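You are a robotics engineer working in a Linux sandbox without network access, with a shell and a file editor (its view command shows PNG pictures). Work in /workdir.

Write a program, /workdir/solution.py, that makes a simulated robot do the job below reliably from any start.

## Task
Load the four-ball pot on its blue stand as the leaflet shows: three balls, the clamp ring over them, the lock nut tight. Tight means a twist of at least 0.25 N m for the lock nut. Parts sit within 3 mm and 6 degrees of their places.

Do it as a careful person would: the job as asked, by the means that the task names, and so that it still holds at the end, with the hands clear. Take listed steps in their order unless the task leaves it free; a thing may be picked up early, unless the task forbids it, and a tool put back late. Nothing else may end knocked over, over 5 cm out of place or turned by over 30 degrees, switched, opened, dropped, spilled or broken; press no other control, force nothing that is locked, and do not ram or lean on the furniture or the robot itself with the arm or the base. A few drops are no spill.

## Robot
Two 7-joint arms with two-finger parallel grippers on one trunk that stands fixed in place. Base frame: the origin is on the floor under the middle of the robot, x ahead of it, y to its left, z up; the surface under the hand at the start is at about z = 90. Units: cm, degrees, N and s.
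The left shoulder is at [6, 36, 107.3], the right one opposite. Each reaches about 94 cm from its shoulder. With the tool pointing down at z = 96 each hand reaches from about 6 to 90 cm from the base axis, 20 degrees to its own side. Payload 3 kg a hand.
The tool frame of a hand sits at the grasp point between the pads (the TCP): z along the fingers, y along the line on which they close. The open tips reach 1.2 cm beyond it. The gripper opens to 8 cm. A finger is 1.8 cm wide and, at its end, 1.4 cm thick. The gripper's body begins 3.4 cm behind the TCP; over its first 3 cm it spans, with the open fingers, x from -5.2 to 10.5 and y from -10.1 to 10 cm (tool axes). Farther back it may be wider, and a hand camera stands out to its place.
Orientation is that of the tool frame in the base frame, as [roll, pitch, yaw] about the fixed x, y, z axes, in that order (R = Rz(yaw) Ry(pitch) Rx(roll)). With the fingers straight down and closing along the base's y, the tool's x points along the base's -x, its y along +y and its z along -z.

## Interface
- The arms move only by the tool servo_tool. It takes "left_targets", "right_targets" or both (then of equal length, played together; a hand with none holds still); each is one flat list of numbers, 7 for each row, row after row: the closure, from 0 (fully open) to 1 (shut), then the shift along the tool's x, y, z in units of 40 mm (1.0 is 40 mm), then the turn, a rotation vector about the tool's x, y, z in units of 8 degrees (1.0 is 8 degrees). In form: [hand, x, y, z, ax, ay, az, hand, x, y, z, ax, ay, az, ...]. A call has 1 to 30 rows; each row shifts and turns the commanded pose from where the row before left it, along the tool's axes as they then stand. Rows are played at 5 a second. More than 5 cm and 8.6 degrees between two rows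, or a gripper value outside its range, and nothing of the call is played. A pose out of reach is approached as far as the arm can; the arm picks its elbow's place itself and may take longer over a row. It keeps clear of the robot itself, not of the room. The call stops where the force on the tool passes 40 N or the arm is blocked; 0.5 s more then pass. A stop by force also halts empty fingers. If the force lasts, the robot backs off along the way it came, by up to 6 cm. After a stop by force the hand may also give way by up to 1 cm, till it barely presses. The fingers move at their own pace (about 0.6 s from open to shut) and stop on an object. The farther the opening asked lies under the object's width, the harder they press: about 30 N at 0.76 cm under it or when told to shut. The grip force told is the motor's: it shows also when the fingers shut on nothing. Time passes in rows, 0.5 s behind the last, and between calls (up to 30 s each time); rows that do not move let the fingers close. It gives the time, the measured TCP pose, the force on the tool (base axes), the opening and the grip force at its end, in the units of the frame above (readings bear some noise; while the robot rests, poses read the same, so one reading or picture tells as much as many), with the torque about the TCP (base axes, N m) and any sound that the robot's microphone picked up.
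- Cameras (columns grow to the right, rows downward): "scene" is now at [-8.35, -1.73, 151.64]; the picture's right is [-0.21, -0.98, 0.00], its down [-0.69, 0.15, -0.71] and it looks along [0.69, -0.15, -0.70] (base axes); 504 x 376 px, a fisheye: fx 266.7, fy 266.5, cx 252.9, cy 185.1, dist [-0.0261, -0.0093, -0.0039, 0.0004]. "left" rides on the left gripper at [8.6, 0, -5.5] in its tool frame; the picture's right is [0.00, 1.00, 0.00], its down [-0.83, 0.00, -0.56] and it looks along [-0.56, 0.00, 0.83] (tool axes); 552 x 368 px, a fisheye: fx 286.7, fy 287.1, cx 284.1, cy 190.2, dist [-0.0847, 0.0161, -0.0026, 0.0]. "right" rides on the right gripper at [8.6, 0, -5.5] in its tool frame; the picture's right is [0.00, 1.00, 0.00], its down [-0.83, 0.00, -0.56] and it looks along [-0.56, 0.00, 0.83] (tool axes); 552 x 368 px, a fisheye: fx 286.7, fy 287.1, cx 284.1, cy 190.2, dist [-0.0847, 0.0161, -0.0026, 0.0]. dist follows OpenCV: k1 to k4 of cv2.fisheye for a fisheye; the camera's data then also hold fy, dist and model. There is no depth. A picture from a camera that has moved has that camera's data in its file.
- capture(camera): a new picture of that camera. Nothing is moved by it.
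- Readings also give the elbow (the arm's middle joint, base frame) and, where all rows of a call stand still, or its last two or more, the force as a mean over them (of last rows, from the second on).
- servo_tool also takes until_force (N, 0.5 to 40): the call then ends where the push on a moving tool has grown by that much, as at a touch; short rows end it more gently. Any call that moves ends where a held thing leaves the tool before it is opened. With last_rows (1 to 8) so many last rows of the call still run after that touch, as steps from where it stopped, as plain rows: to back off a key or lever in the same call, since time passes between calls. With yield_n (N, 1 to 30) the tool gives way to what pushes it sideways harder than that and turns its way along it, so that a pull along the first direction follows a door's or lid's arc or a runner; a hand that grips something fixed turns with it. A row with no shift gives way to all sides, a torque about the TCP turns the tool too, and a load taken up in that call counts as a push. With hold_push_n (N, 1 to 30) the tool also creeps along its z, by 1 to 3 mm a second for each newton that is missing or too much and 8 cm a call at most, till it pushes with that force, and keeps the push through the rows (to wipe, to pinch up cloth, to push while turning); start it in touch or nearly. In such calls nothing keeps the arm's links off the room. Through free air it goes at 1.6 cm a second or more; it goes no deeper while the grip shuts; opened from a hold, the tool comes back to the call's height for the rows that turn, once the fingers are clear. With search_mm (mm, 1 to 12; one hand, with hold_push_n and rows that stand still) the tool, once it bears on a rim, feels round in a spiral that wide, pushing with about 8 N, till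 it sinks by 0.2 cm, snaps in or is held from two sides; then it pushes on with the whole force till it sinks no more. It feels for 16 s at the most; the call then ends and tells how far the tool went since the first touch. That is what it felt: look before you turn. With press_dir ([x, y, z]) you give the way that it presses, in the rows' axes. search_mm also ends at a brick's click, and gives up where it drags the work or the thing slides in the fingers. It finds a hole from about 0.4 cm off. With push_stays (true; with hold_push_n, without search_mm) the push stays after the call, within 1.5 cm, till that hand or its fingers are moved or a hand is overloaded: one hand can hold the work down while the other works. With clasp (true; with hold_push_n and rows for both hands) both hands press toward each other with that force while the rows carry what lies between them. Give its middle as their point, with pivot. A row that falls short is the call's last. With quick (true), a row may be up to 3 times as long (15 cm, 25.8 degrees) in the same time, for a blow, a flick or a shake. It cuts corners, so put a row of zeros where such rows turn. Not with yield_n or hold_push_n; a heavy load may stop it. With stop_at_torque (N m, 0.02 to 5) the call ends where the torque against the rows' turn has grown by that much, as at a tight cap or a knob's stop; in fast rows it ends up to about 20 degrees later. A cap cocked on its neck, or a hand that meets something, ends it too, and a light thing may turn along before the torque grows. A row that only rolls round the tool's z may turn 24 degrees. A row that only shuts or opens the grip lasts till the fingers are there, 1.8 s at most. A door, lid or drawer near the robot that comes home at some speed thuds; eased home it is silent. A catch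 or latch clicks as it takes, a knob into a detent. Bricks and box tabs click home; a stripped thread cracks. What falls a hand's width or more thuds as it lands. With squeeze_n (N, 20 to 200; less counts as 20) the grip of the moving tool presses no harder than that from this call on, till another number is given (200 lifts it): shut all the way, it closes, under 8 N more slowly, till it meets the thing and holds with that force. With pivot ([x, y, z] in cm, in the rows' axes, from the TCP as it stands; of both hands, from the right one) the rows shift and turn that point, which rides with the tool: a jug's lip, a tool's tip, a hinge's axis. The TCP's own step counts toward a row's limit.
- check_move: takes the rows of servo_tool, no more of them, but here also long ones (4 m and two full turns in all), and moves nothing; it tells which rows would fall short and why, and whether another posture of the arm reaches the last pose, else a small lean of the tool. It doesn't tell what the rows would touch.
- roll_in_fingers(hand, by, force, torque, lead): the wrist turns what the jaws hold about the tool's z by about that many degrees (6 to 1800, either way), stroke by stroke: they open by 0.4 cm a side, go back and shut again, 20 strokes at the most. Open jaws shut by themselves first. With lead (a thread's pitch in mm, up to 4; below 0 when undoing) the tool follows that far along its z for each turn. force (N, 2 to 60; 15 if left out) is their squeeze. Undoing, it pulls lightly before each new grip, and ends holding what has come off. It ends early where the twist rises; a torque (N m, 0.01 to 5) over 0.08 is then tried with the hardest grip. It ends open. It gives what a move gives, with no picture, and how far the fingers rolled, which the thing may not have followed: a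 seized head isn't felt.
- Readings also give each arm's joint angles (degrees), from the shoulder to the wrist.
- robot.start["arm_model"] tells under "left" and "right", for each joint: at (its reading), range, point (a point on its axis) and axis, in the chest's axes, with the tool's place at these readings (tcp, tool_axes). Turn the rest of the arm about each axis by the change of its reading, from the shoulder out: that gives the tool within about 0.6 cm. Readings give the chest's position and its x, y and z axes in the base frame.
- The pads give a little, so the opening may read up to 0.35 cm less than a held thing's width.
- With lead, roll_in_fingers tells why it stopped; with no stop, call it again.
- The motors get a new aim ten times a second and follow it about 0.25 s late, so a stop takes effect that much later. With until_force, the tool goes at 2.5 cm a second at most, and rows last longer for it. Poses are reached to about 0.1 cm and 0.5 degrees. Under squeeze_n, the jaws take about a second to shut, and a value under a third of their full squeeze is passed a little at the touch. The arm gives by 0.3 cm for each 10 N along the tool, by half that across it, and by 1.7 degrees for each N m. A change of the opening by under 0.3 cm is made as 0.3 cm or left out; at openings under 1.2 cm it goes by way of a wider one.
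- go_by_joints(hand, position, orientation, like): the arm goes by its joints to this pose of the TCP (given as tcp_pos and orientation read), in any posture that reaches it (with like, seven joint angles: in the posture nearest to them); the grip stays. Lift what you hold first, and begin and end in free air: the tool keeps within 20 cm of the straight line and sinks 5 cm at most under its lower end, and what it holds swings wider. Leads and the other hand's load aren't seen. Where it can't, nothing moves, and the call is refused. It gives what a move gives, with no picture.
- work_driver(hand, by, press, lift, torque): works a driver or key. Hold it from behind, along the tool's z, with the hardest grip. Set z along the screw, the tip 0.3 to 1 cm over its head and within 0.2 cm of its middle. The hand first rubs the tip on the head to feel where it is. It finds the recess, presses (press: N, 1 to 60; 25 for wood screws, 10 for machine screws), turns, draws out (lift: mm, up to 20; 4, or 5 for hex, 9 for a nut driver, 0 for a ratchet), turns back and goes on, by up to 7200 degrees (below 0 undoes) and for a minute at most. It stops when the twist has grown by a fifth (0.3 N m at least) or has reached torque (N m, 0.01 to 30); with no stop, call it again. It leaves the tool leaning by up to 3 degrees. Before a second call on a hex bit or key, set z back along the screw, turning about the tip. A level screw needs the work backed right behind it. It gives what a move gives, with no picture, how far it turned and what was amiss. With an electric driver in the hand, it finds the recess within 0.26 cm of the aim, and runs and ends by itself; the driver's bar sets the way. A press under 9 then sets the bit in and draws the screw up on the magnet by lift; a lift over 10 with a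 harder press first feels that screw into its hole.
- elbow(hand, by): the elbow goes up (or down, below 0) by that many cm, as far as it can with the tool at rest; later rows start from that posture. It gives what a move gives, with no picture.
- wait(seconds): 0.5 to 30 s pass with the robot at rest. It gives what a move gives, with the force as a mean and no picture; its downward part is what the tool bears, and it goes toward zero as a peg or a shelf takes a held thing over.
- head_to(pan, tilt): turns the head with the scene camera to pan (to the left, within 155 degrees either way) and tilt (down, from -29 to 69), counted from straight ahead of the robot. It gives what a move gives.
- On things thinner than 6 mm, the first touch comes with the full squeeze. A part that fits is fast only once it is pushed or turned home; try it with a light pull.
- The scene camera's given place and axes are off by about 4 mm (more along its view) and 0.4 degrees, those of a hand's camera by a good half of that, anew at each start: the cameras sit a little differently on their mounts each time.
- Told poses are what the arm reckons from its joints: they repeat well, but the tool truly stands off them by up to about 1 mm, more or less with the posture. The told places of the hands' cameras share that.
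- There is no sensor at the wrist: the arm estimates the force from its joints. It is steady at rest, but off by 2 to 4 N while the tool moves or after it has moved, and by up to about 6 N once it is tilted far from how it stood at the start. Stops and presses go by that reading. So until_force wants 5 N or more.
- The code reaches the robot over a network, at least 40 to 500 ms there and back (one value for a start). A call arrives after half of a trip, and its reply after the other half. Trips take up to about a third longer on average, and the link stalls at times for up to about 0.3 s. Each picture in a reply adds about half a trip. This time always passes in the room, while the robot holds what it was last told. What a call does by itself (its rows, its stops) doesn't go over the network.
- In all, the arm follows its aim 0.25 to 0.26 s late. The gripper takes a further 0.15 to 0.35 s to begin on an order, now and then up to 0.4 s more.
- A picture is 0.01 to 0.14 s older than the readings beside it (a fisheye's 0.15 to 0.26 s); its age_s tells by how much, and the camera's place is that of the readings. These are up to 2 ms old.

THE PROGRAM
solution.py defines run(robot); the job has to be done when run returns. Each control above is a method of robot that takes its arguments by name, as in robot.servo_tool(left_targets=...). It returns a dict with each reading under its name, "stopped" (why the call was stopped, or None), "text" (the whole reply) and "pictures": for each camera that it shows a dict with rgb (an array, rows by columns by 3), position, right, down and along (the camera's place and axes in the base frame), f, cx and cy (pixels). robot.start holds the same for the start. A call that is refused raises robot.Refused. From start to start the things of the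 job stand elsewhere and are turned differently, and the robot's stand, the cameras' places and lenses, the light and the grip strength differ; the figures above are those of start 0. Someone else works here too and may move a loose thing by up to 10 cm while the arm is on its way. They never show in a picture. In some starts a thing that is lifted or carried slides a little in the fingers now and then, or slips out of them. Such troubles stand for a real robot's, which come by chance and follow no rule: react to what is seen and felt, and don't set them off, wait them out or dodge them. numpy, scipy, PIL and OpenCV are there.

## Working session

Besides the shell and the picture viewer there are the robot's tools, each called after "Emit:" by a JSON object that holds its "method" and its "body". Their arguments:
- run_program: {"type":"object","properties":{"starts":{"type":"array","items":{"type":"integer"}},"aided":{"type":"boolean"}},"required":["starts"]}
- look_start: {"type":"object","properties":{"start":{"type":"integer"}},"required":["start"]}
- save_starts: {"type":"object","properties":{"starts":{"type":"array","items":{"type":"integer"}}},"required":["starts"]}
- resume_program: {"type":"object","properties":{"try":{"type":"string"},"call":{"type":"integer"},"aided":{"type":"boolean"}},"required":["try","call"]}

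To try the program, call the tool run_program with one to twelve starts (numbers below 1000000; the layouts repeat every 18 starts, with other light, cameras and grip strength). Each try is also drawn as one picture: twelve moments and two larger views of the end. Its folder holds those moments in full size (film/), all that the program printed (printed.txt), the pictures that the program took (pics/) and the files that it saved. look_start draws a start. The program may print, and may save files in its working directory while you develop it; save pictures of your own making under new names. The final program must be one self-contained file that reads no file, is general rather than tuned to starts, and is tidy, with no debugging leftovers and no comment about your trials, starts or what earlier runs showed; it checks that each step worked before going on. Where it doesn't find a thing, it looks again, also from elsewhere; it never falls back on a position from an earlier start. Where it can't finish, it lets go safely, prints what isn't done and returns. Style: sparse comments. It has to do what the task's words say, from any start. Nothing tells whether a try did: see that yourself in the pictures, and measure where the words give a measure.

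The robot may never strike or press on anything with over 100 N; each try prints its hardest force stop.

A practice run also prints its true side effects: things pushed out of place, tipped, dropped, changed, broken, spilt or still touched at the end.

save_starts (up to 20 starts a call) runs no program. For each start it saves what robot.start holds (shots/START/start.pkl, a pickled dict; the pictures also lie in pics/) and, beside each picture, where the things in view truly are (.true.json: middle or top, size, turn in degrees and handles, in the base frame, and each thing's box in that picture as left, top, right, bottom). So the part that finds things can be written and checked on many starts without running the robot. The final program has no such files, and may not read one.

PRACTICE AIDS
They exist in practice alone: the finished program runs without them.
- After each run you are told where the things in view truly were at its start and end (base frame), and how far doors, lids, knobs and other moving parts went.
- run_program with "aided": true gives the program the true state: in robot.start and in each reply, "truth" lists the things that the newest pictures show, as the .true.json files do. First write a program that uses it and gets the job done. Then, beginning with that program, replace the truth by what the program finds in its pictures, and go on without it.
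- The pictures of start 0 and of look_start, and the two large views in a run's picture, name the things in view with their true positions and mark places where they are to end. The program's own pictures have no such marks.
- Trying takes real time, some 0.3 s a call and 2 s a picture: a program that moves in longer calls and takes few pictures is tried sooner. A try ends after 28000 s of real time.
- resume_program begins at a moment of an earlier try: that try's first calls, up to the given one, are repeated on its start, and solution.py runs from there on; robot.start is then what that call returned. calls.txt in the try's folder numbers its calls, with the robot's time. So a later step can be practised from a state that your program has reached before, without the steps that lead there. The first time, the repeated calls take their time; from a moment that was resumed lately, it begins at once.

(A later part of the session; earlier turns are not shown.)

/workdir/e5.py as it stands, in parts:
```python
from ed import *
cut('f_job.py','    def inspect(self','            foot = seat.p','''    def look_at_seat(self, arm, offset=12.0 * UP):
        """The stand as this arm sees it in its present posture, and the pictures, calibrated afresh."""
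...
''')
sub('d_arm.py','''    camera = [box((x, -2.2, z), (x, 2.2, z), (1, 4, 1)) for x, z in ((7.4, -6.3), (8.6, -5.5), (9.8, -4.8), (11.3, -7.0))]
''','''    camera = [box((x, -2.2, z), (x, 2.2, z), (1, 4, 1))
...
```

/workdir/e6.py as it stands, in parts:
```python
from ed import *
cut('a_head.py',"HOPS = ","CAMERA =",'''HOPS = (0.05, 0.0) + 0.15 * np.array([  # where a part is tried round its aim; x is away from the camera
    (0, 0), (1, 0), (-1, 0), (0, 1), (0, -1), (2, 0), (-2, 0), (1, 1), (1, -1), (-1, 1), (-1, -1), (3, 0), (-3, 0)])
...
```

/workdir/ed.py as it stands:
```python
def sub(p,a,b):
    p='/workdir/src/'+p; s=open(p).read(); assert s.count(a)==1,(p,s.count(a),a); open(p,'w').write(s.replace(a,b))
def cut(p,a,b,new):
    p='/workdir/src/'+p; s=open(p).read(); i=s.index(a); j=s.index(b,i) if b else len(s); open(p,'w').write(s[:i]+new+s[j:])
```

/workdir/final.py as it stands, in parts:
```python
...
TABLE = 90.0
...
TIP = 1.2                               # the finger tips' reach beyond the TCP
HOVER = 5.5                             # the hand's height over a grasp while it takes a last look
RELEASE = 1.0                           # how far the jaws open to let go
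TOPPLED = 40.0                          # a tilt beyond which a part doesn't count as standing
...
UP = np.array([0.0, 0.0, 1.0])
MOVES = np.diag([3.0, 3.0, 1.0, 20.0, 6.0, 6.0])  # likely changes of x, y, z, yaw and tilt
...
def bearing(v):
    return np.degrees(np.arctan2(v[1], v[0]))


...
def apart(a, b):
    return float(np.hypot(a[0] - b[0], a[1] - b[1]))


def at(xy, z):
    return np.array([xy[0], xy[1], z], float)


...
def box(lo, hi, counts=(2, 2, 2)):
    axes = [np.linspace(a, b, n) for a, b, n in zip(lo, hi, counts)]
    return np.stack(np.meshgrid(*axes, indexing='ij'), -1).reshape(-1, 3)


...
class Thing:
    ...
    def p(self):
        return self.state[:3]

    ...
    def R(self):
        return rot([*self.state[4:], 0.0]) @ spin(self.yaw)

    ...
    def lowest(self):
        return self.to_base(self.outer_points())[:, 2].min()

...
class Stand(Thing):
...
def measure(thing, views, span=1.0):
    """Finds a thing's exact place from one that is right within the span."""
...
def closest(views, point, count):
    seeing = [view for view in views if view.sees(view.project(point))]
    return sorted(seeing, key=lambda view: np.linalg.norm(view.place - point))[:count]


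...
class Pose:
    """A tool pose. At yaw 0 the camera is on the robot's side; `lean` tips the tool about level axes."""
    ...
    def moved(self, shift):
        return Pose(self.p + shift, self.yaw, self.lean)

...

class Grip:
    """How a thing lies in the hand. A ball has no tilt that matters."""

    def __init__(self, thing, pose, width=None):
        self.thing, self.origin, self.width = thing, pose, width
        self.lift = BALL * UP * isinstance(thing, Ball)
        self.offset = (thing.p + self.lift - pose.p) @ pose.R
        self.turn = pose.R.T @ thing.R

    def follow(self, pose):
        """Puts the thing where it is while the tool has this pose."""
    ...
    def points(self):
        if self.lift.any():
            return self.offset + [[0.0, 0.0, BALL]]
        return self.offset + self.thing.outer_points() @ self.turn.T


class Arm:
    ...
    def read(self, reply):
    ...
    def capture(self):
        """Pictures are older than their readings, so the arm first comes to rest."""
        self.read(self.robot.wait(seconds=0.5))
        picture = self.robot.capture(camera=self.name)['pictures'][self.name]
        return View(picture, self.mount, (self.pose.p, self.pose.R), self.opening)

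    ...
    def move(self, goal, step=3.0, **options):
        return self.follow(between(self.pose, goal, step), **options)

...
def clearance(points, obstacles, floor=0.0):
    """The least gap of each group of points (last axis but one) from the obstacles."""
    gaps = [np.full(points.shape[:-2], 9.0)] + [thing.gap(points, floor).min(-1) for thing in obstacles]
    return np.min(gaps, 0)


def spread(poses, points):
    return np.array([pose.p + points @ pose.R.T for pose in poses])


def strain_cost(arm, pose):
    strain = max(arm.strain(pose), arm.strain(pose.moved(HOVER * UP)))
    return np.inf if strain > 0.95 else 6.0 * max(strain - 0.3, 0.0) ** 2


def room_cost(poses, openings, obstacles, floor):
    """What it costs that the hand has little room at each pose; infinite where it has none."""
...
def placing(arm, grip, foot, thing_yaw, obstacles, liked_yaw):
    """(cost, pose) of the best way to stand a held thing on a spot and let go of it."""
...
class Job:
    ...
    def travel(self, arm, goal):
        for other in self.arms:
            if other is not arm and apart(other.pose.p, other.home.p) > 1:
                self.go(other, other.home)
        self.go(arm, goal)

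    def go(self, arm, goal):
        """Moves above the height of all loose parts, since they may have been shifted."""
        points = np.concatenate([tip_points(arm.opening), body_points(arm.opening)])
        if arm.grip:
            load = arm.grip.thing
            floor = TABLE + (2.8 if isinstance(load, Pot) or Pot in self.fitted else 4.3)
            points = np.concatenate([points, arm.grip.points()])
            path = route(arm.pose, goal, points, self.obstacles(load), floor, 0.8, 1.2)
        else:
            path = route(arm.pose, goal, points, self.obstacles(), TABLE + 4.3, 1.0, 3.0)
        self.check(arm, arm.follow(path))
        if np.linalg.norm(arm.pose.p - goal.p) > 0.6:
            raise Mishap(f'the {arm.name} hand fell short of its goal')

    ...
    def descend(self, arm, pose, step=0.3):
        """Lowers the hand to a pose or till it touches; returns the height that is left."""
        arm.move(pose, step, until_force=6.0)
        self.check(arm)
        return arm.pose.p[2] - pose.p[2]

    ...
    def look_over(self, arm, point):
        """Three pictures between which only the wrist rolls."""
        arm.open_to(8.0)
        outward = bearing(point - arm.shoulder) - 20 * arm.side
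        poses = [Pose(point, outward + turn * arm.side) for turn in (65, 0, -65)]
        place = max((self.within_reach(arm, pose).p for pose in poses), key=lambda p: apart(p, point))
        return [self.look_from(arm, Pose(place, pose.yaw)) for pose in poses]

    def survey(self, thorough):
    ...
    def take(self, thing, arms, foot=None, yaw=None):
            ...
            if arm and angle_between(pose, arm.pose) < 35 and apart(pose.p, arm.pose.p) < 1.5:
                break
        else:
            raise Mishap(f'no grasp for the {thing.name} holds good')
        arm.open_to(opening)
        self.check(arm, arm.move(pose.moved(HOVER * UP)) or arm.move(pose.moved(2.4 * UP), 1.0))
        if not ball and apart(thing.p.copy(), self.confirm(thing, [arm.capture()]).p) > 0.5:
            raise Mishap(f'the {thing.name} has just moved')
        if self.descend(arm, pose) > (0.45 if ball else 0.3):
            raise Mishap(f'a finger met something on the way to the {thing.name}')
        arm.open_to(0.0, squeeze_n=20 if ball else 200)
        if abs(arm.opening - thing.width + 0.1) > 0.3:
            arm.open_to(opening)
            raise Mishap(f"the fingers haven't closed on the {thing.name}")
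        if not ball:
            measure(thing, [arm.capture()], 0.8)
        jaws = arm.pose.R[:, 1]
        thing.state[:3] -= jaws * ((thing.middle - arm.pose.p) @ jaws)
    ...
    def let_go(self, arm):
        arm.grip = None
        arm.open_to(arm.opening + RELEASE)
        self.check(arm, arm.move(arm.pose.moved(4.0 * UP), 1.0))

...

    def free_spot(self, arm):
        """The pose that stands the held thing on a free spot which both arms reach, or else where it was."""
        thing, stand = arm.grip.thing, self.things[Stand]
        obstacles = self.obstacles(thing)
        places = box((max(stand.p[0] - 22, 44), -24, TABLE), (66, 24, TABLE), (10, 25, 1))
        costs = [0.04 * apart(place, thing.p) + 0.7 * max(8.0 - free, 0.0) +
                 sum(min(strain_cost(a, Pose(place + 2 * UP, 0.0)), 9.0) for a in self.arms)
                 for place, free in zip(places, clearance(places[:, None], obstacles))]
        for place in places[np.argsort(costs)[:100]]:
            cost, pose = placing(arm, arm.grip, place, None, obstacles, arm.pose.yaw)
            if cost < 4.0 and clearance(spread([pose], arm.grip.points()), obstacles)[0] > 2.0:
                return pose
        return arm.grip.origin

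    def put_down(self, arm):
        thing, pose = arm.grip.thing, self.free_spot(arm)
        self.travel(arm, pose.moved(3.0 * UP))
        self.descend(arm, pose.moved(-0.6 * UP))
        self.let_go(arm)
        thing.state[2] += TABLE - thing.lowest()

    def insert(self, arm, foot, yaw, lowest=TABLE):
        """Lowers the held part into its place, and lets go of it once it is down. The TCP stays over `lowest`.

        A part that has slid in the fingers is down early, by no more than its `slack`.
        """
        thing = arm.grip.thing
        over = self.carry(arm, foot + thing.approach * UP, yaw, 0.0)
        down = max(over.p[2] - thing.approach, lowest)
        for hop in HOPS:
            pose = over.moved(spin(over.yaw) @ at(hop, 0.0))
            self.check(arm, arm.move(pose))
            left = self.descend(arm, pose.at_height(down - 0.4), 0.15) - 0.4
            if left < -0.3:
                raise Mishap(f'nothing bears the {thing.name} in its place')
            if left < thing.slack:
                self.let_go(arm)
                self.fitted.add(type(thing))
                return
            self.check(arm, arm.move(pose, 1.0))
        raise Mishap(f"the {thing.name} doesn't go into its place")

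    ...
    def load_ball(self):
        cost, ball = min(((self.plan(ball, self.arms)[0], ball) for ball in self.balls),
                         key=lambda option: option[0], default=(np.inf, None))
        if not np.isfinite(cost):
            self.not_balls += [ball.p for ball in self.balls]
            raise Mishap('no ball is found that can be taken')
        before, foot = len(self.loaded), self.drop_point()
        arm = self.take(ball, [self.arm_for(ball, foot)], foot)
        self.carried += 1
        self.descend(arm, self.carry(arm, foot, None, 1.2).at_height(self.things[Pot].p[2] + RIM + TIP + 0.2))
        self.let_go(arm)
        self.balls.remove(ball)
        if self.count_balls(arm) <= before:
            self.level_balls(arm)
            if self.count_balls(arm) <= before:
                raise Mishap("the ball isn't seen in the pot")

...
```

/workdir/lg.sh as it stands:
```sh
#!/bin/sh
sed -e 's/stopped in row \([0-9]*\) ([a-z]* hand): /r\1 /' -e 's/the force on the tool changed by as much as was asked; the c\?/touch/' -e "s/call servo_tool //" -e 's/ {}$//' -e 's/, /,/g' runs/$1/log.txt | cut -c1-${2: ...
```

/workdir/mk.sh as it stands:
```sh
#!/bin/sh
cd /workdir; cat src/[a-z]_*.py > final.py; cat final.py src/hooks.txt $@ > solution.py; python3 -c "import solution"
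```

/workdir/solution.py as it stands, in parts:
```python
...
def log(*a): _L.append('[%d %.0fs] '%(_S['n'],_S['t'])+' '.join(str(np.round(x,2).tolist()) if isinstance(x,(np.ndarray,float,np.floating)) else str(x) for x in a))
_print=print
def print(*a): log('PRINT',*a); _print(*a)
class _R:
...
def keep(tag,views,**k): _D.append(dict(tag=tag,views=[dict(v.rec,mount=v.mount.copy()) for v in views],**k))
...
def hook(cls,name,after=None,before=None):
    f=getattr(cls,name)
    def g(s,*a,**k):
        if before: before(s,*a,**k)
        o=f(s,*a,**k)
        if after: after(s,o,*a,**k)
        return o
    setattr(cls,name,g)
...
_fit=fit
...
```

```bash
cd /workdir && cp -r src src_bak3 && python3 - <<'EOF'
from ed import *
sub('a_head.py',"""RELEASE = 1.0 ""","""FIRM, WEAK = 0.35, 0.15                 # a ball's centre behind the finger tips: aimed at, and too little to carry
RELEASE = 1.0 """)
sub('d_arm.py',"""class Grip:
""","""def depth_in(pose, thing):
    return TIP - (thing.middle - pose.p) @ pose.R[:, 2]


class Grip:
""")
sub('d_arm.py',"""        self.turn = pose.R.T @ thing.R
""","""        self.turn = pose.R.T @ thing.R
        self.weak = isinstance(thing, Ball) and depth_in(pose, thing) < WEAK
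""")
sub('f_job.py',"""            floor = TABLE + (2.8 if isinstance(load, Pot) or Pot in self.fitted else 4.3)
""","""            floor = TABLE + (0.0 if arm.grip.weak else 2.8 if isinstance(load, Pot) or Pot in self.fitted else 4.3)
""")
sub('f_job.py',"""        if self.descend(arm, pose) > (0.45 if ball else 0.3):
            raise""","""        if ball:
            pose = pose.moved(max(FIRM - depth_in(pose, thing), 0.0) * pose.R[:, 2])
        left = self.descend(arm, pose)
        if depth_in(arm.pose, thing) < -0.1 if ball else left > 0.3:
            raise""")
cut('f_job.py',"    def free_spot(self, arm):","    def insert(",'''    def free_spot(self, arm):
        """The pose that stands the held thing on a free spot, or else where it was.

        The spot is one that both arms reach, but for a weakly held thing the nearest.
        """
        thing, stand = arm.grip.thing, self.things[Stand]
        obstacles = self.obstacles(thing)
        if arm.grip.weak:
            places = box(at(thing.p - 10, TABLE), at(thing.p + 10, TABLE), (21, 21, 1))
            pull, room, arms = 0.2, 3.0, [arm]
        else:
            places = box((max(stand.p[0] - 22, 44), -24, TABLE), (66, 24, TABLE), (10, 25, 1))
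            pull, room, arms = 0.04, 8.0, self.arms
        costs = [pull * apart(place, thing.p) + 0.7 * max(room - free, 0.0) +
                 sum(min(strain_cost(a, Pose(place + 2 * UP, 0.0)), 9.0) for a in arms)
                 for place, free in zip(places, clearance(places[:, None], obstacles))]
        for place in places[np.argsort(costs)[:100]]:
            cost, pose = placing(arm, arm.grip, place, None, obstacles, arm.pose.yaw)
            if cost < 4.0 and clearance(spread([pose], arm.grip.points()), obstacles)[0] > 2.0:
                return pose
        return arm.grip.origin

    def put_down(self, arm):
        thing, pose = arm.grip.thing, self.free_spot(arm)
        self.travel(arm, pose.moved((0.8 if arm.grip.weak else 3.0) * UP))
        self.descend(arm, pose.moved(-0.6 * UP))
        self.let_go(arm)
        thing.state[2] += TABLE - thing.lowest()

''')
sub('f_job.py',"""foot)], foot)
        self.carried += 1""","""foot)], foot)
        if arm.grip.weak:
            self.put_down(arm)
            self.take(ball, [arm], foot)
        self.carried += 1""")
EOF
cat >> src/hooks.txt <<'EOF'
def _cal(j,o,views):
    st=j.things[Stand]; log('calib',st.state[:4],float(st.support),[a.mount.round(2).tolist() for a in j.arms],[round(_fit(Stand(st.p,st.yaw),[v],(2,),MOVES[:1]*1e-3).support,2) for v in o+closest(views,st.p,6)]); keep('calib',views+o,kind='Stand',state=st.state.copy())
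hook(Job,'calibrate',_cal)
EOF
./mk.sh; awk 'length>120' final.py
```

```text
(no output)
```

Emit:
{"method": "run_program", "body": {"starts": [200,202,211,207,117,102], "aided": true}}

```text
start 200: the program ran to its end; ended at 470 s after 265 calls; force stops 0; side effects: none; picture: runs/043_start200/film.png
truly, at the start (base frame, cm): ball pot middle [56.6, -15.8, 91.8], turned -64.0 degrees; test ball middle [49.6, 34.5, 90.6], turned -43.0 degrees; clamp ring middle [53.3, 7.7, 91.0], turned -133.0 degrees; lock nut middle [67.1, 21.6, 91.0], turned -161.0 degrees; ball rest middle [59.0, 28.0, 91.0], turned -90.0 degrees; filter funnel middle [66.8, -34.5, 93.7], turned -90.0 degrees; yellow membrane cassette middle [57.6, -36.5, 90.5], turned -90.0 degrees; filter funnel middle [66.4, -42.0, 93.7], turned -90.0 degrees; blue membrane cassette middle [57.0, -43.0, 90.5], turned -90.0 degrees; filter funnel middle [66.0, -49.5, 93.7], turned -90.0 degrees; red membrane cassette middle [58.2, -49.5, 90.5], turned -90.0 degrees
truly, at the end (base frame, cm): ball pot middle [65.0, 4.1, 93.0], turned -91.0 degrees; test ball middle [65.5, 8.3, 93.8], turned -87.0 degrees; test ball middle [64.3, 8.9, 93.8], turned -45.0 degrees; clamp ring middle [65.1, 9.0, 94.7], turned -133.0 degrees; lock nut middle [65.1, 8.9, 95.2], turned 179.0 degrees; blue membrane cassette middle [57.0, -43.0, 90.5], turned -90.0 degrees; red membrane cassette middle [58.2, -49.5, 90.5], turned -90.0 degrees; yellow membrane cassette middle [57.6, -36.5, 90.5], turned -90.0 degrees; filter funnel middle [66.4, -42.0, 93.7], turned -90.0 degrees; filter funnel middle [66.0, -49.5, 93.7], turned -90.0 degrees; ball rest middle [59.0, 28.0, 91.0], turned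 -90.0 degrees; filter funnel middle [66.8, -34.5, 93.7], turned -90.0 degrees; computer mouse middle [43.0, 77.8, 91.9], turned -95.0 degrees
The lock nut bears 0.70 N m.
Done.

start 202: the program ran to its end; ended at 604 s after 339 calls; force stops 0; side effects: none; picture: runs/043_start202/film.png
truly, at the start (base frame, cm): ball pot middle [71.9, -18.4, 91.8], turned -121.0 degrees; test ball middle [67.8, 25.3, 90.6], turned -96.0 degrees; test ball middle [72.8, 15.4, 90.6], turned -27.0 degrees; clamp ring middle [78.7, -1.9, 91.0], turned -128.0 degrees; lock nut middle [59.1, -4.6, 91.0], turned 45.0 degrees; filter funnel middle [71.8, -34.5, 93.7], turned -90.0 degrees; yellow membrane cassette middle [62.6, -36.5, 90.5], turned -90.0 degrees; ball rest middle [71.7, 29.5, 91.0], turned -96.0 degrees; filter funnel middle [71.4, -42.0, 93.7], turned -90.0 degrees; blue membrane cassette middle [62.0, -43.0, 90.5], turned -90.0 degrees; filter funnel middle [71.0, -49.5, 93.7], turned -90.0 degrees; red membrane cassette middle [63.2, -49.5, 90.5], turned -90.0 degrees
truly, at the end (base frame, cm): ball pot middle [70.0, 4.1, 93.0], turned -91.0 degrees; test ball middle [69.6, 8.5, 93.8], turned -20.0 degrees; clamp ring middle [70.1, 9.0, 94.7], turned -129.0 degrees; lock nut middle [70.1, 8.9, 95.2], turned 28.0 degrees; blue membrane cassette middle [62.0, -43.0, 90.5], turned -90.0 degrees; yellow membrane cassette middle [62.6, -36.5, 90.5], turned -90.0 degrees; red membrane cassette middle [63.2, -49.5, 90.5], turned -90.0 degrees; filter funnel middle [71.0, -49.5, 93.7], turned -90.0 degrees; filter funnel middle [71.4, -42.0, 93.7], turned -90.0 degrees; filter funnel middle [71.8, -34.5, 93.7], turned -90.0 degrees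; computer mouse middle [48.0, 77.8, 91.9], turned -95.0 degrees
The lock nut bears 0.51 N m.
Done.

start 211: the program ran to its end; ended at 734 s after 373 calls; force stops 0; side effects: none; picture: runs/043_start211/film.png
truly, at the start (base frame, cm): ball pot middle [70.7, -27.2, 91.8], turned 3.0 degrees; test ball middle [54.4, 17.6, 90.6], turned -49.0 degrees; test ball middle [69.0, -4.4, 91.8], turned 171.0 degrees; test ball middle [68.8, -7.9, 91.8], turned 63.0 degrees; clamp ring middle [74.9, 26.3, 91.0], turned 8.0 degrees; lock nut middle [55.8, -9.8, 91.0], turned 119.0 degrees; filter funnel middle [71.8, -49.5, 93.7], turned -90.0 degrees; yellow membrane cassette middle [62.6, -51.5, 90.5], turned -90.0 degrees; ball rest middle [64.0, 13.0, 91.0], turned -90.0 degrees; filter funnel middle [71.4, -57.0, 93.7], turned -90.0 degrees; blue membrane cassette middle [62.0, -58.0, 90.5], turned -90.0 degrees; filter funnel middle [71.0, -64.5, 93.7], turned -90.0 degrees; red membrane cassette middle [63.2, -64.5, 90.5], turned -90.0 degrees
truly, at the end (base frame, cm): ball pot middle [70.0, -10.9, 93.0], turned -91.0 degrees; clamp ring middle [70.1, -6.1, 94.7], turned 6.0 degrees; lock nut middle [70.1, -6.0, 95.2], turned 102.0 degrees; computer mouse middle [48.0, 62.8, 91.9], turned -95.0 degrees; yellow membrane cassette middle [62.6, -51.5, 90.5], turned -90.0 degrees; blue membrane cassette middle [62.0, -58.0, 90.5], turned -90.0 degrees; filter funnel middle [71.8, -49.5, 93.7], turned -90.0 degrees; red membrane cassette middle [63.2, -64.5, 90.5], turned -90.0 degrees; filter funnel middle [71.4, -57.0, 93.7], turned -90.0 degrees
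While seating the pot: the fingers haven't closed on the ball.
The lock nut bears 0.74 N m.
Done.

start 207: the program ran to its end; ended at 764 s after 410 calls; force stops 0; side effects: none; picture: runs/043_start207/film.png
truly, at the start (base frame, cm): ball pot middle [52.6, -26.5, 91.8], turned 82.0 degrees; test ball middle [69.1, -4.7, 91.8], turned 52.0 degrees; test ball middle [65.9, -14.8, 91.8], turned 170.0 degrees; test ball middle [77.2, -18.4, 90.6], turned -88.0 degrees; clamp ring middle [66.6, 22.1, 91.0], turned 172.0 degrees; lock nut middle [82.0, -37.6, 91.0], turned -3.0 degrees; filter funnel middle [66.8, -49.5, 93.7], turned -90.0 degrees; ball rest middle [59.0, 13.0, 91.0], turned -90.0 degrees; yellow membrane cassette middle [57.6, -51.5, 90.5], turned -90.0 degrees; filter funnel middle [66.4, -57.0, 93.7], turned -90.0 degrees; blue membrane cassette middle [57.0, -58.0, 90.5], turned -90.0 degrees; filter funnel middle [66.0, -64.5, 93.7], turned -90.0 degrees; red membrane cassette middle [58.2, -64.5, 90.5], turned -90.0 degrees; four-ball pot leaflet middle [90.7, -6.9, 103.3], turned -94.0 degrees
truly, at the end (base frame, cm): ball pot middle [65.0, -10.9, 93.0], turned -91.0 degrees; clamp ring middle [65.1, -6.1, 94.7], turned 171.0 degrees; lock nut middle [65.1, -6.0, 95.2], turned -17.0 degrees; computer mouse middle [43.0, 62.8, 91.9], turned -95.0 degrees; yellow membrane cassette middle [57.6, -51.5, 90.5], turned -90.0 degrees; blue membrane cassette middle [57.0, -58.0, 90.5], turned -90.0 degrees; filter funnel middle [66.8, -49.5, 93.7], turned -90.0 degrees; red membrane cassette middle [58.2, -64.5, 90.5], turned -90.0 degrees; filter funnel middle [66.4, -57.0, 93.7], turned -90.0 degrees; filter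 funnel middle [66.0, -64.5, 93.7], turned -90.0 degrees
While seating the pot: the pot is no longer where it was seen.
The lock nut bears 0.68 N m.
Done.

start 117: the program ran to its end; ended at 626 s after 351 calls; force stops 0; side effects: none; picture: runs/043_start117/film.png
truly, at the start (base frame, cm): ball pot middle [52.6, -26.5, 91.8], turned 82.0 degrees; test ball middle [69.1, -4.7, 91.8], turned 52.0 degrees; test ball middle [65.9, -14.8, 91.8], turned 170.0 degrees; test ball middle [77.2, -18.4, 90.6], turned -88.0 degrees; clamp ring middle [66.6, 22.1, 91.0], turned 172.0 degrees; lock nut middle [82.0, -37.6, 91.0], turned -3.0 degrees; ball rest middle [59.0, 13.0, 91.0], turned -90.0 degrees; filter funnel middle [66.8, -49.5, 93.7], turned -90.0 degrees; yellow membrane cassette middle [57.6, -51.5, 90.5], turned -90.0 degrees; filter funnel middle [66.4, -57.0, 93.7], turned -90.0 degrees; blue membrane cassette middle [57.0, -58.0, 90.5], turned -90.0 degrees; filter funnel middle [66.0, -64.5, 93.7], turned -90.0 degrees; red membrane cassette middle [58.2, -64.5, 90.5], turned -90.0 degrees; four-ball pot leaflet middle [90.7, -6.9, 103.3], turned -94.0 degrees
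truly, at the end (base frame, cm): ball pot middle [65.0, -10.9, 93.0], turned -91.0 degrees; clamp ring middle [65.1, -6.0, 94.7], turned 176.0 degrees; lock nut middle [65.1, -6.0, 95.2], turned -24.0 degrees; computer mouse middle [43.0, 62.8, 91.9], turned -95.0 degrees; yellow membrane cassette middle [57.6, -51.5, 90.5], turned -90.0 degrees; blue membrane cassette middle [57.0, -58.0, 90.5], turned -90.0 degrees; filter funnel middle [66.8, -49.5, 93.7], turned -90.0 degrees; red membrane cassette middle [58.2, -64.5, 90.5], turned -90.0 degrees; filter funnel middle [66.4, -57.0, 93.7], turned -90.0 degrees; filter funnel middle [66.0, -64.5, 93.7], turned -90.0 degrees
While setting the lock nut on: the lock nut has slipped out of the fingers.
The lock nut bears 0.51 N m.
Done.

start 102: the program ran to its end; ended at 530 s after 271 calls; force stops 0; side effects: none; picture: runs/043_start102/film.png
truly, at the start (base frame, cm): ball pot middle [48.0, -15.6, 91.8], turned -27.0 degrees; test ball middle [60.0, 32.8, 90.6], turned -107.0 degrees; test ball middle [78.6, 4.1, 90.6], turned -133.0 degrees; test ball middle [68.4, -4.2, 91.8], turned -79.0 degrees; clamp ring middle [74.6, -7.9, 91.0], turned -39.0 degrees; lock nut middle [71.4, -20.7, 91.0], turned 174.0 degrees; ball rest middle [59.0, 23.0, 91.0], turned -90.0 degrees; filter funnel middle [66.8, -39.5, 93.7], turned -90.0 degrees; yellow membrane cassette middle [57.6, -41.5, 90.5], turned -90.0 degrees; filter funnel middle [66.4, -47.0, 93.7], turned -90.0 degrees; blue membrane cassette middle [57.0, -48.0, 90.5], turned -90.0 degrees; filter funnel middle [66.0, -54.5, 93.7], turned -90.0 degrees; red membrane cassette middle [58.2, -54.5, 90.5], turned -90.0 degrees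; four-ball pot leaflet middle [94.0, -4.1, 103.3], turned -88.0 degrees
truly, at the end (base frame, cm): ball pot middle [65.0, -0.8, 93.0], turned -91.0 degrees; test ball middle [64.3, 3.9, 93.8], turned -112.0 degrees; test ball middle [65.5, 3.4, 93.8], turned -74.0 degrees; clamp ring middle [65.1, 4.0, 94.7], turned -40.0 degrees; lock nut middle [65.1, 4.0, 95.2], turned 157.0 degrees; blue membrane cassette middle [57.0, -48.0, 90.5], turned -90.0 degrees; yellow membrane cassette middle [57.6, -41.5, 90.5], turned -90.0 degrees; red membrane cassette middle [58.2, -54.5, 90.5], turned -90.0 degrees; filter funnel middle [66.4, -47.0, 93.7], turned -90.0 degrees; filter funnel middle [66.8, -39.5, 93.7], turned -90.0 degrees; filter funnel middle [66.0, -54.5, 93.7], turned -90.0 degrees; computer mouse middle [43.0, 72.8, 91.9], turned -95.0 degrees; ball rest middle [59.0, 23.0, 91.0], turned -90.0 degrees
The lock nut bears 0.64 N m.
Done.
```

```bash
cd /workdir && for s in 200 202 211 207 117 102; do ./lg.sh 043_start$s 260 | grep calib | cut -d' ' -f4-; done; echo; for s in 200 202 211 207 117 102; do echo == $s; ./lg.sh 043_start$s 170 | grep -B3 "took ball\|closed on" | grep -v "seen\|balls in\|^--" | awk '/took ball|closed on/{split($0,a,"offset"); split(a[2],b,","); if (b[3]+0>0.9 || /closed on/) print buf $0; buf=""; next}{buf=buf $0 "\n"}' | tail -22; done
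```

```text
[64.99,9.04,90.0,-89.93] 0.7 [[-0.16,0.19,-0.08,0.03,0.1,0.03],[0.04,0.05,0.18,0.1,0.16,-0.38]] [0.87,0.7,0.38,0.8,0.77,0.82,0.84,0.81,0.69,0.72,0.85,0.69]
[69.91,9.04,90.0,-90.0] 0.76 [[-0.07,-0.04,-0.53,-0.17,0.12,-0.28],[0.16,-0.11,0.35,-0.36,0.07,-0.07]] [0.84,0.85,0.77,0.78,0.83,0.68,0.86,0.84,0.74,0.74,0.77,0.66]
[70.0,-5.9,90.0,-89.95] 0.62 [[0.1,0.0,0.63,0.21,0.25,0.24],[0.07,0.04,0.45,-0.21,0.99,0.07]] [0.5,0.47,0.31,0.8,0.76,0.79,0.72,0.69,0.79,0.65,0.61,0.61]
[64.99,-6.03,90.0,-89.91] 0.72 [[-0.08,0.32,-0.18,0.21,0.13,0.24],[0.01,-0.33,0.14,0.02,-0.04,-0.13]] [0.73,0.79,0.8,0.79,0.78,0.68,0.84,0.82,0.77,0.7,0.8,0.77]
[65.01,-5.93,90.0,-89.97] 0.67 [[0.15,0.25,0.04,0.16,0.11,0.05],[-0.06,-0.01,0.65,-0.2,0.66,0.08]] [0.51,0.48,0.34,0.8,0.75,0.82,0.8,0.8,0.77,0.68,0.72,0.77]
[65.05,4.07,90.0,-89.89] 0.74 [[0.21,0.39,-0.11,0.01,-0.01,-0.11],[-0.12,0.04,-0.18,0.29,0.33,-0.03]] [0.71,0.72,0.59,0.76,0.76,0.8,0.89,0.84,0.74,0.78,0.78,0.84]

== 200
== 202
[188 290s] confirm ball [72.75,15.25,90.0,0.0] -> [72.61,15.35,90.0,0.0] sup 0.0 TRUE [72.8,15.4,90.6] yaw -27.0 tilt 0 z [90.0,91.3]
[192 299s]   {'until_force': 6.0} stopped: r10 touch [72.85,16.05,91.64] F [1.1,0.6,0.2] M [-0.12,-0.03,0.0] op 2.88
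[192 299s] descend [72.77,15.95,91.34] left 0.3 xy err [0.08,0.1]
[193 300s] took ball left [72.84,16.02,91.64] yaw -105.0 lean [-15.55,4.17] op 1.12 offset [-0.4,-0.0,1.16]
== 211
[57 98s]   call wait {'seconds': 0.5} stopped:  [69.0,-4.18,98.56] F [0.4,-0.9,0.6] M [0.17,-0.01,-0.14] op 7.99
[58 98s] confirm ball [69.0,-4.25,91.2,0.0] -> [68.94,-4.31,91.2,0.0] sup 0.0 TRUE [69.0,-4.4,91.8] yaw 171.0 tilt 0 z [91.2,92.5]
[62 105s] descend [68.94,-4.31,92.68] left -0.08 xy err [0.0,-0.07]
[64 113s] PRINT While seating the pot: the fingers haven't closed on the ball.
[110 195s] confirm ball [69.0,-4.5,91.2,0.0] -> [69.18,-4.4,91.2,0.0] sup 0.0 TRUE [69.2,-4.5,91.8] yaw -173.0 tilt 48 z [90.7,92.9]
[114 204s]   {'until_force': 6.0} stopped: r10 touch[69.24,-4.4,92.97] F [0.0,-0.7,2.2] M [0.08,0.0,0.01] op 2.99
[114 204s] descend [69.18,-4.4,92.68] left 0.28 xy err [0.06,-0.0]
[115 207s] took ball right [69.22,-4.41,92.98] yaw 29.8 lean [-0.21,-0.24] op 1.12 offset [0.03,0.0,1.14]
[126 224s] confirm ball [68.75,-7.75,91.2,0.0] -> [68.77,-7.81,91.2,0.0] sup 0.0 TRUE [68.8,-7.9,91.8] yaw 63.0 tilt 3 z [91.2,92.5]
[130 233s]   {'until_force': 6.0} stopped: r10 touch[68.72,-7.82,92.97] F [0.5,-1.5,1.8] M [0.21,-0.01,-0.25] op 2.95
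[130 233s] descend [68.77,-7.81,92.68] left 0.28 xy err [-0.05,-0.01]
[131 236s] took ball right [68.72,-7.81,92.97] yaw 29.7 lean [0.09,0.05] op 1.12 offset [-0.04,-0.0,1.13]
== 207
[271 456s]   call wait {'seconds': 0.5} stopped:  [76.65,-18.54,96.95] F [-1.5,-0.5,0.4] M [0.08,-0.11,0.02] op 8.0
[272 456s] confirm ball [76.75,-18.5,90.0,0.0] -> [77.17,-18.32,90.0,0.0] sup 0.0 TRUE [77.2,-18.4,90.6] yaw -88.0 tilt 0 z [90.0,91.3]
[276 464s] descend [77.05,-18.32,91.48] left 0.07 xy err [-0.01,0.0]
[277 467s] took ball right [77.04,-18.3,91.54] yaw -0.31 lean [-0.24,-7.9] op 1.12 offset [-0.0,-0.0,0.91]
== 117
[115 185s]   call wait {'seconds': 0.5} stopped:  [51.4,-9.9,96.96] F [-0.9,0.1,1.0] M [0.01,-0.22,0.22] op 7.99
[116 185s] confirm ball [51.38,-9.92,90.0,0.0] -> [51.4,-9.82,90.0,0.0] sup 0.0 TRUE [51.4,-9.9,90.6] yaw 170.0 tilt 78 z [89.7,91.5]
[120 191s] descend [51.4,-9.82,91.48] left 0.06 xy err [0.08,0.01]
[121 193s] took ball right [51.48,-9.82,91.55] yaw 30.2 lean [0.2,-0.35] op 1.12 offset [0.07,0.0,0.91]
[168 271s]   call wait {'seconds': 0.5} stopped:  [38.03,-43.93,118.13] F [-0.9,-0.8,0.5] M [0.1,-0.14,0.02] op 7.99
[169 271s] confirm ball [69.0,-4.75,91.2,0.0] -> [68.86,-4.57,91.2,0.0] sup 0.0 TRUE [69.1,-4.7,91.8] yaw 52.0 tilt 0 z [91.2,92.5]
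[173 278s] descend [69.13,-4.5,92.73] left 0.05 xy err [-0.02,-0.01]
[174 280s] took ball left [69.12,-4.51,92.79] yaw -165.0 lean [2.07,-7.73] op 1.12 offset [-0.4,-0.0,0.91]
== 102
[126 206s]   call wait {'seconds': 0.5} stopped:  [68.28,-4.03,98.23] F [-1.3,1.6,-3.6] M [-0.21,-0.03,-0.03] op 7.99
[127 206s] confirm ball [68.25,-4.0,91.2,0.0] -> [68.35,-4.14,91.2,0.0] sup 0.0 TRUE [68.4,-4.2,91.8] yaw -79.0 tilt 0 z [91.2,92.5]
[131 213s] descend [68.35,-4.14,92.68] left 0.03 xy err [0.02,-0.05]
[132 215s] took ball right [68.35,-4.14,92.77] yaw 0.3 lean [-0.4,-0.1] op 1.11 offset [0.0,0.0,0.93]
[153 249s]   call wait {'seconds': 0.5} stopped:  [38.08,-44.09,117.83] F [-0.2,-0.6,-1.2] M [-0.01,0.07,-0.04] op 7.99
[154 249s] confirm ball [78.5,4.25,90.0,0.0] -> [78.6,4.35,90.0,0.0] sup 0.0 TRUE [78.6,4.1,90.6] yaw -133.0 tilt 0 z [90.0,91.3]
[158 258s] descend [78.4,4.47,91.45] left 0.02 xy err [-0.05,0.06]
[159 260s] took ball left [78.37,4.48,91.51] yaw -30.03 lean [-8.13,-13.67] op 1.11 offset [-0.01,0.0,0.91]
```

```bash
cd /workdir && cat > stat2.py <<'EOF'
import sys,glob,re,numpy as np
np.set_printoptions(precision=2,suppress=True,linewidth=200)
for b in sys.argv[1:]:
    E=[];H=[];O=[]
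    for f in sorted(glob.glob(f'runs/{b}_*/log.txt')):
        L=open(f).read().split('\n'); last=None; n=None
        for l in L:
            m=re.search(r'confirm (pot|clamp ring|lock nut) .*-> (\[.*?\]) sup (\S+) TRUE (\[.*?\])',l)
            if m: last=(np.array(eval(m[2]))[:2],np.array(eval(m[4]))[:2])
            m=re.search(r'took (pot|clamp ring|lock nut) (\w+) (\[.*?\]) yaw (\S+) lean (\[.*?\]).*offset (\[.*?\])',l)
            if m and last:
                y=np.radians(float(m[4])); ax=np.array([np.cos(y),np.sin(y)]); p=np.array(eval(m[3])); off=eval(m[6]); lean=np.linalg.norm(eval(m[5]))
                if lean<2:
                    e1=(last[0]-last[1])@ax; e2=(p[:2]-off[0]*ax-last[1])@ax
                    E.append((e1,e2)); 
                    if abs(e2)>.17: O.append((f[9:17],m[1],m[2],round(e1,2),round(e2,2)))
                n=0; kind=m[1]
            if n is not None and '] descend' in l: n+=1
            if n is not None and 'let go' in l: H.append((kind,n)); n=None
    E=np.array(E); print(b,len(E),'look err mean/sd',E.mean(0),E.std(0),'hops',{k:np.bincount([n for kk,n in H if kk==k]).tolist() for k in ('pot','clamp ring','lock nut')}); print('   ',O)
EOF
python3 stat2.py 028 030 043
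```

```text
028 35 look err mean/sd [0.05 0.05] [0.07 0.07] hops {'pot': [0, 12], 'clamp ring': [0, 7, 1, 3], 'lock nut': [0, 11]}
    [('start103', 'clamp ring', 'left', np.float64(0.12), np.float64(0.17)), ('start110', 'clamp ring', 'left', np.float64(0.15), np.float64(0.2)), ('start110', 'clamp ring', 'left', np.float64(0.18), np.float64(0.22)), ('start110', 'clamp ring', 'left', np.float64(0.16), np.float64(0.18))]
030 38 look err mean/sd [0.04 0.04] [0.08 0.08] hops {'pot': [0, 12, 0, 1], 'clamp ring': [0, 7, 0, 5, 0, 0, 0, 1], 'lock nut': [0, 14]}
    [('start122', 'lock nut', 'right', np.float64(0.19), np.float64(0.23))]
043 18 look err mean/sd [0.02 0.04] [0.08 0.08] hops {'pot': [0, 7], 'clamp ring': [0, 6], 'lock nut': [0, 6]}
    [('start117', 'lock nut', 'right', np.float64(0.23), np.float64(0.25))]
```

```bash
cd /workdir && cat > src/x_cal.txt <<'EOF'

def run(robot):
    j=Job(_R(robot)); j.survey(False); st=j.things[Stand]
    for arm in j.arms:
        keep('low',j.look_over(arm,at(st.p,TABLE+5.8)))
        opts=[]
        for k in (Nut,Ring):
            t=j.things.get(k)
            if t is None: continue
            out=bearing(t.p-arm.shoulder)-20*arm.side
            poses=[Pose(t.p+t.hold*UP,out+a) for a in range(-65,66,13)]
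            c=room_cost(poses,(8.0,),j.obstacles(t),TABLE).max()+max(strain_cost(arm,p) for p in poses)
            opts.append((c,k.__name__,t,poses))
        c,name,t,poses=min(opts,key=lambda o:o[0])
        if c<3:
            j.travel(arm,poses[0].moved(5.5*UP)); v=arm.capture()
            if measure(t,[v]).support>0.38 and apart(t.p,poses[0].p)<0.5:
                vs=[]
                for p in (poses[0],poses[5],poses[10]):
                    arm.move(Pose(at(t.p,p.p[2]),p.yaw),1.0,until_force=8.0); vs.append(arm.capture())
                keep('gt',vs,kind=name,state=t.state.copy()); arm.move(arm.pose.moved(6*UP))
        _print(arm.name,name,round(c,1))
    pickle.dump(_D,open('rec.pkl','wb'))
EOF
./mk.sh src/x_cal.txt
```

```text
(no output)
```

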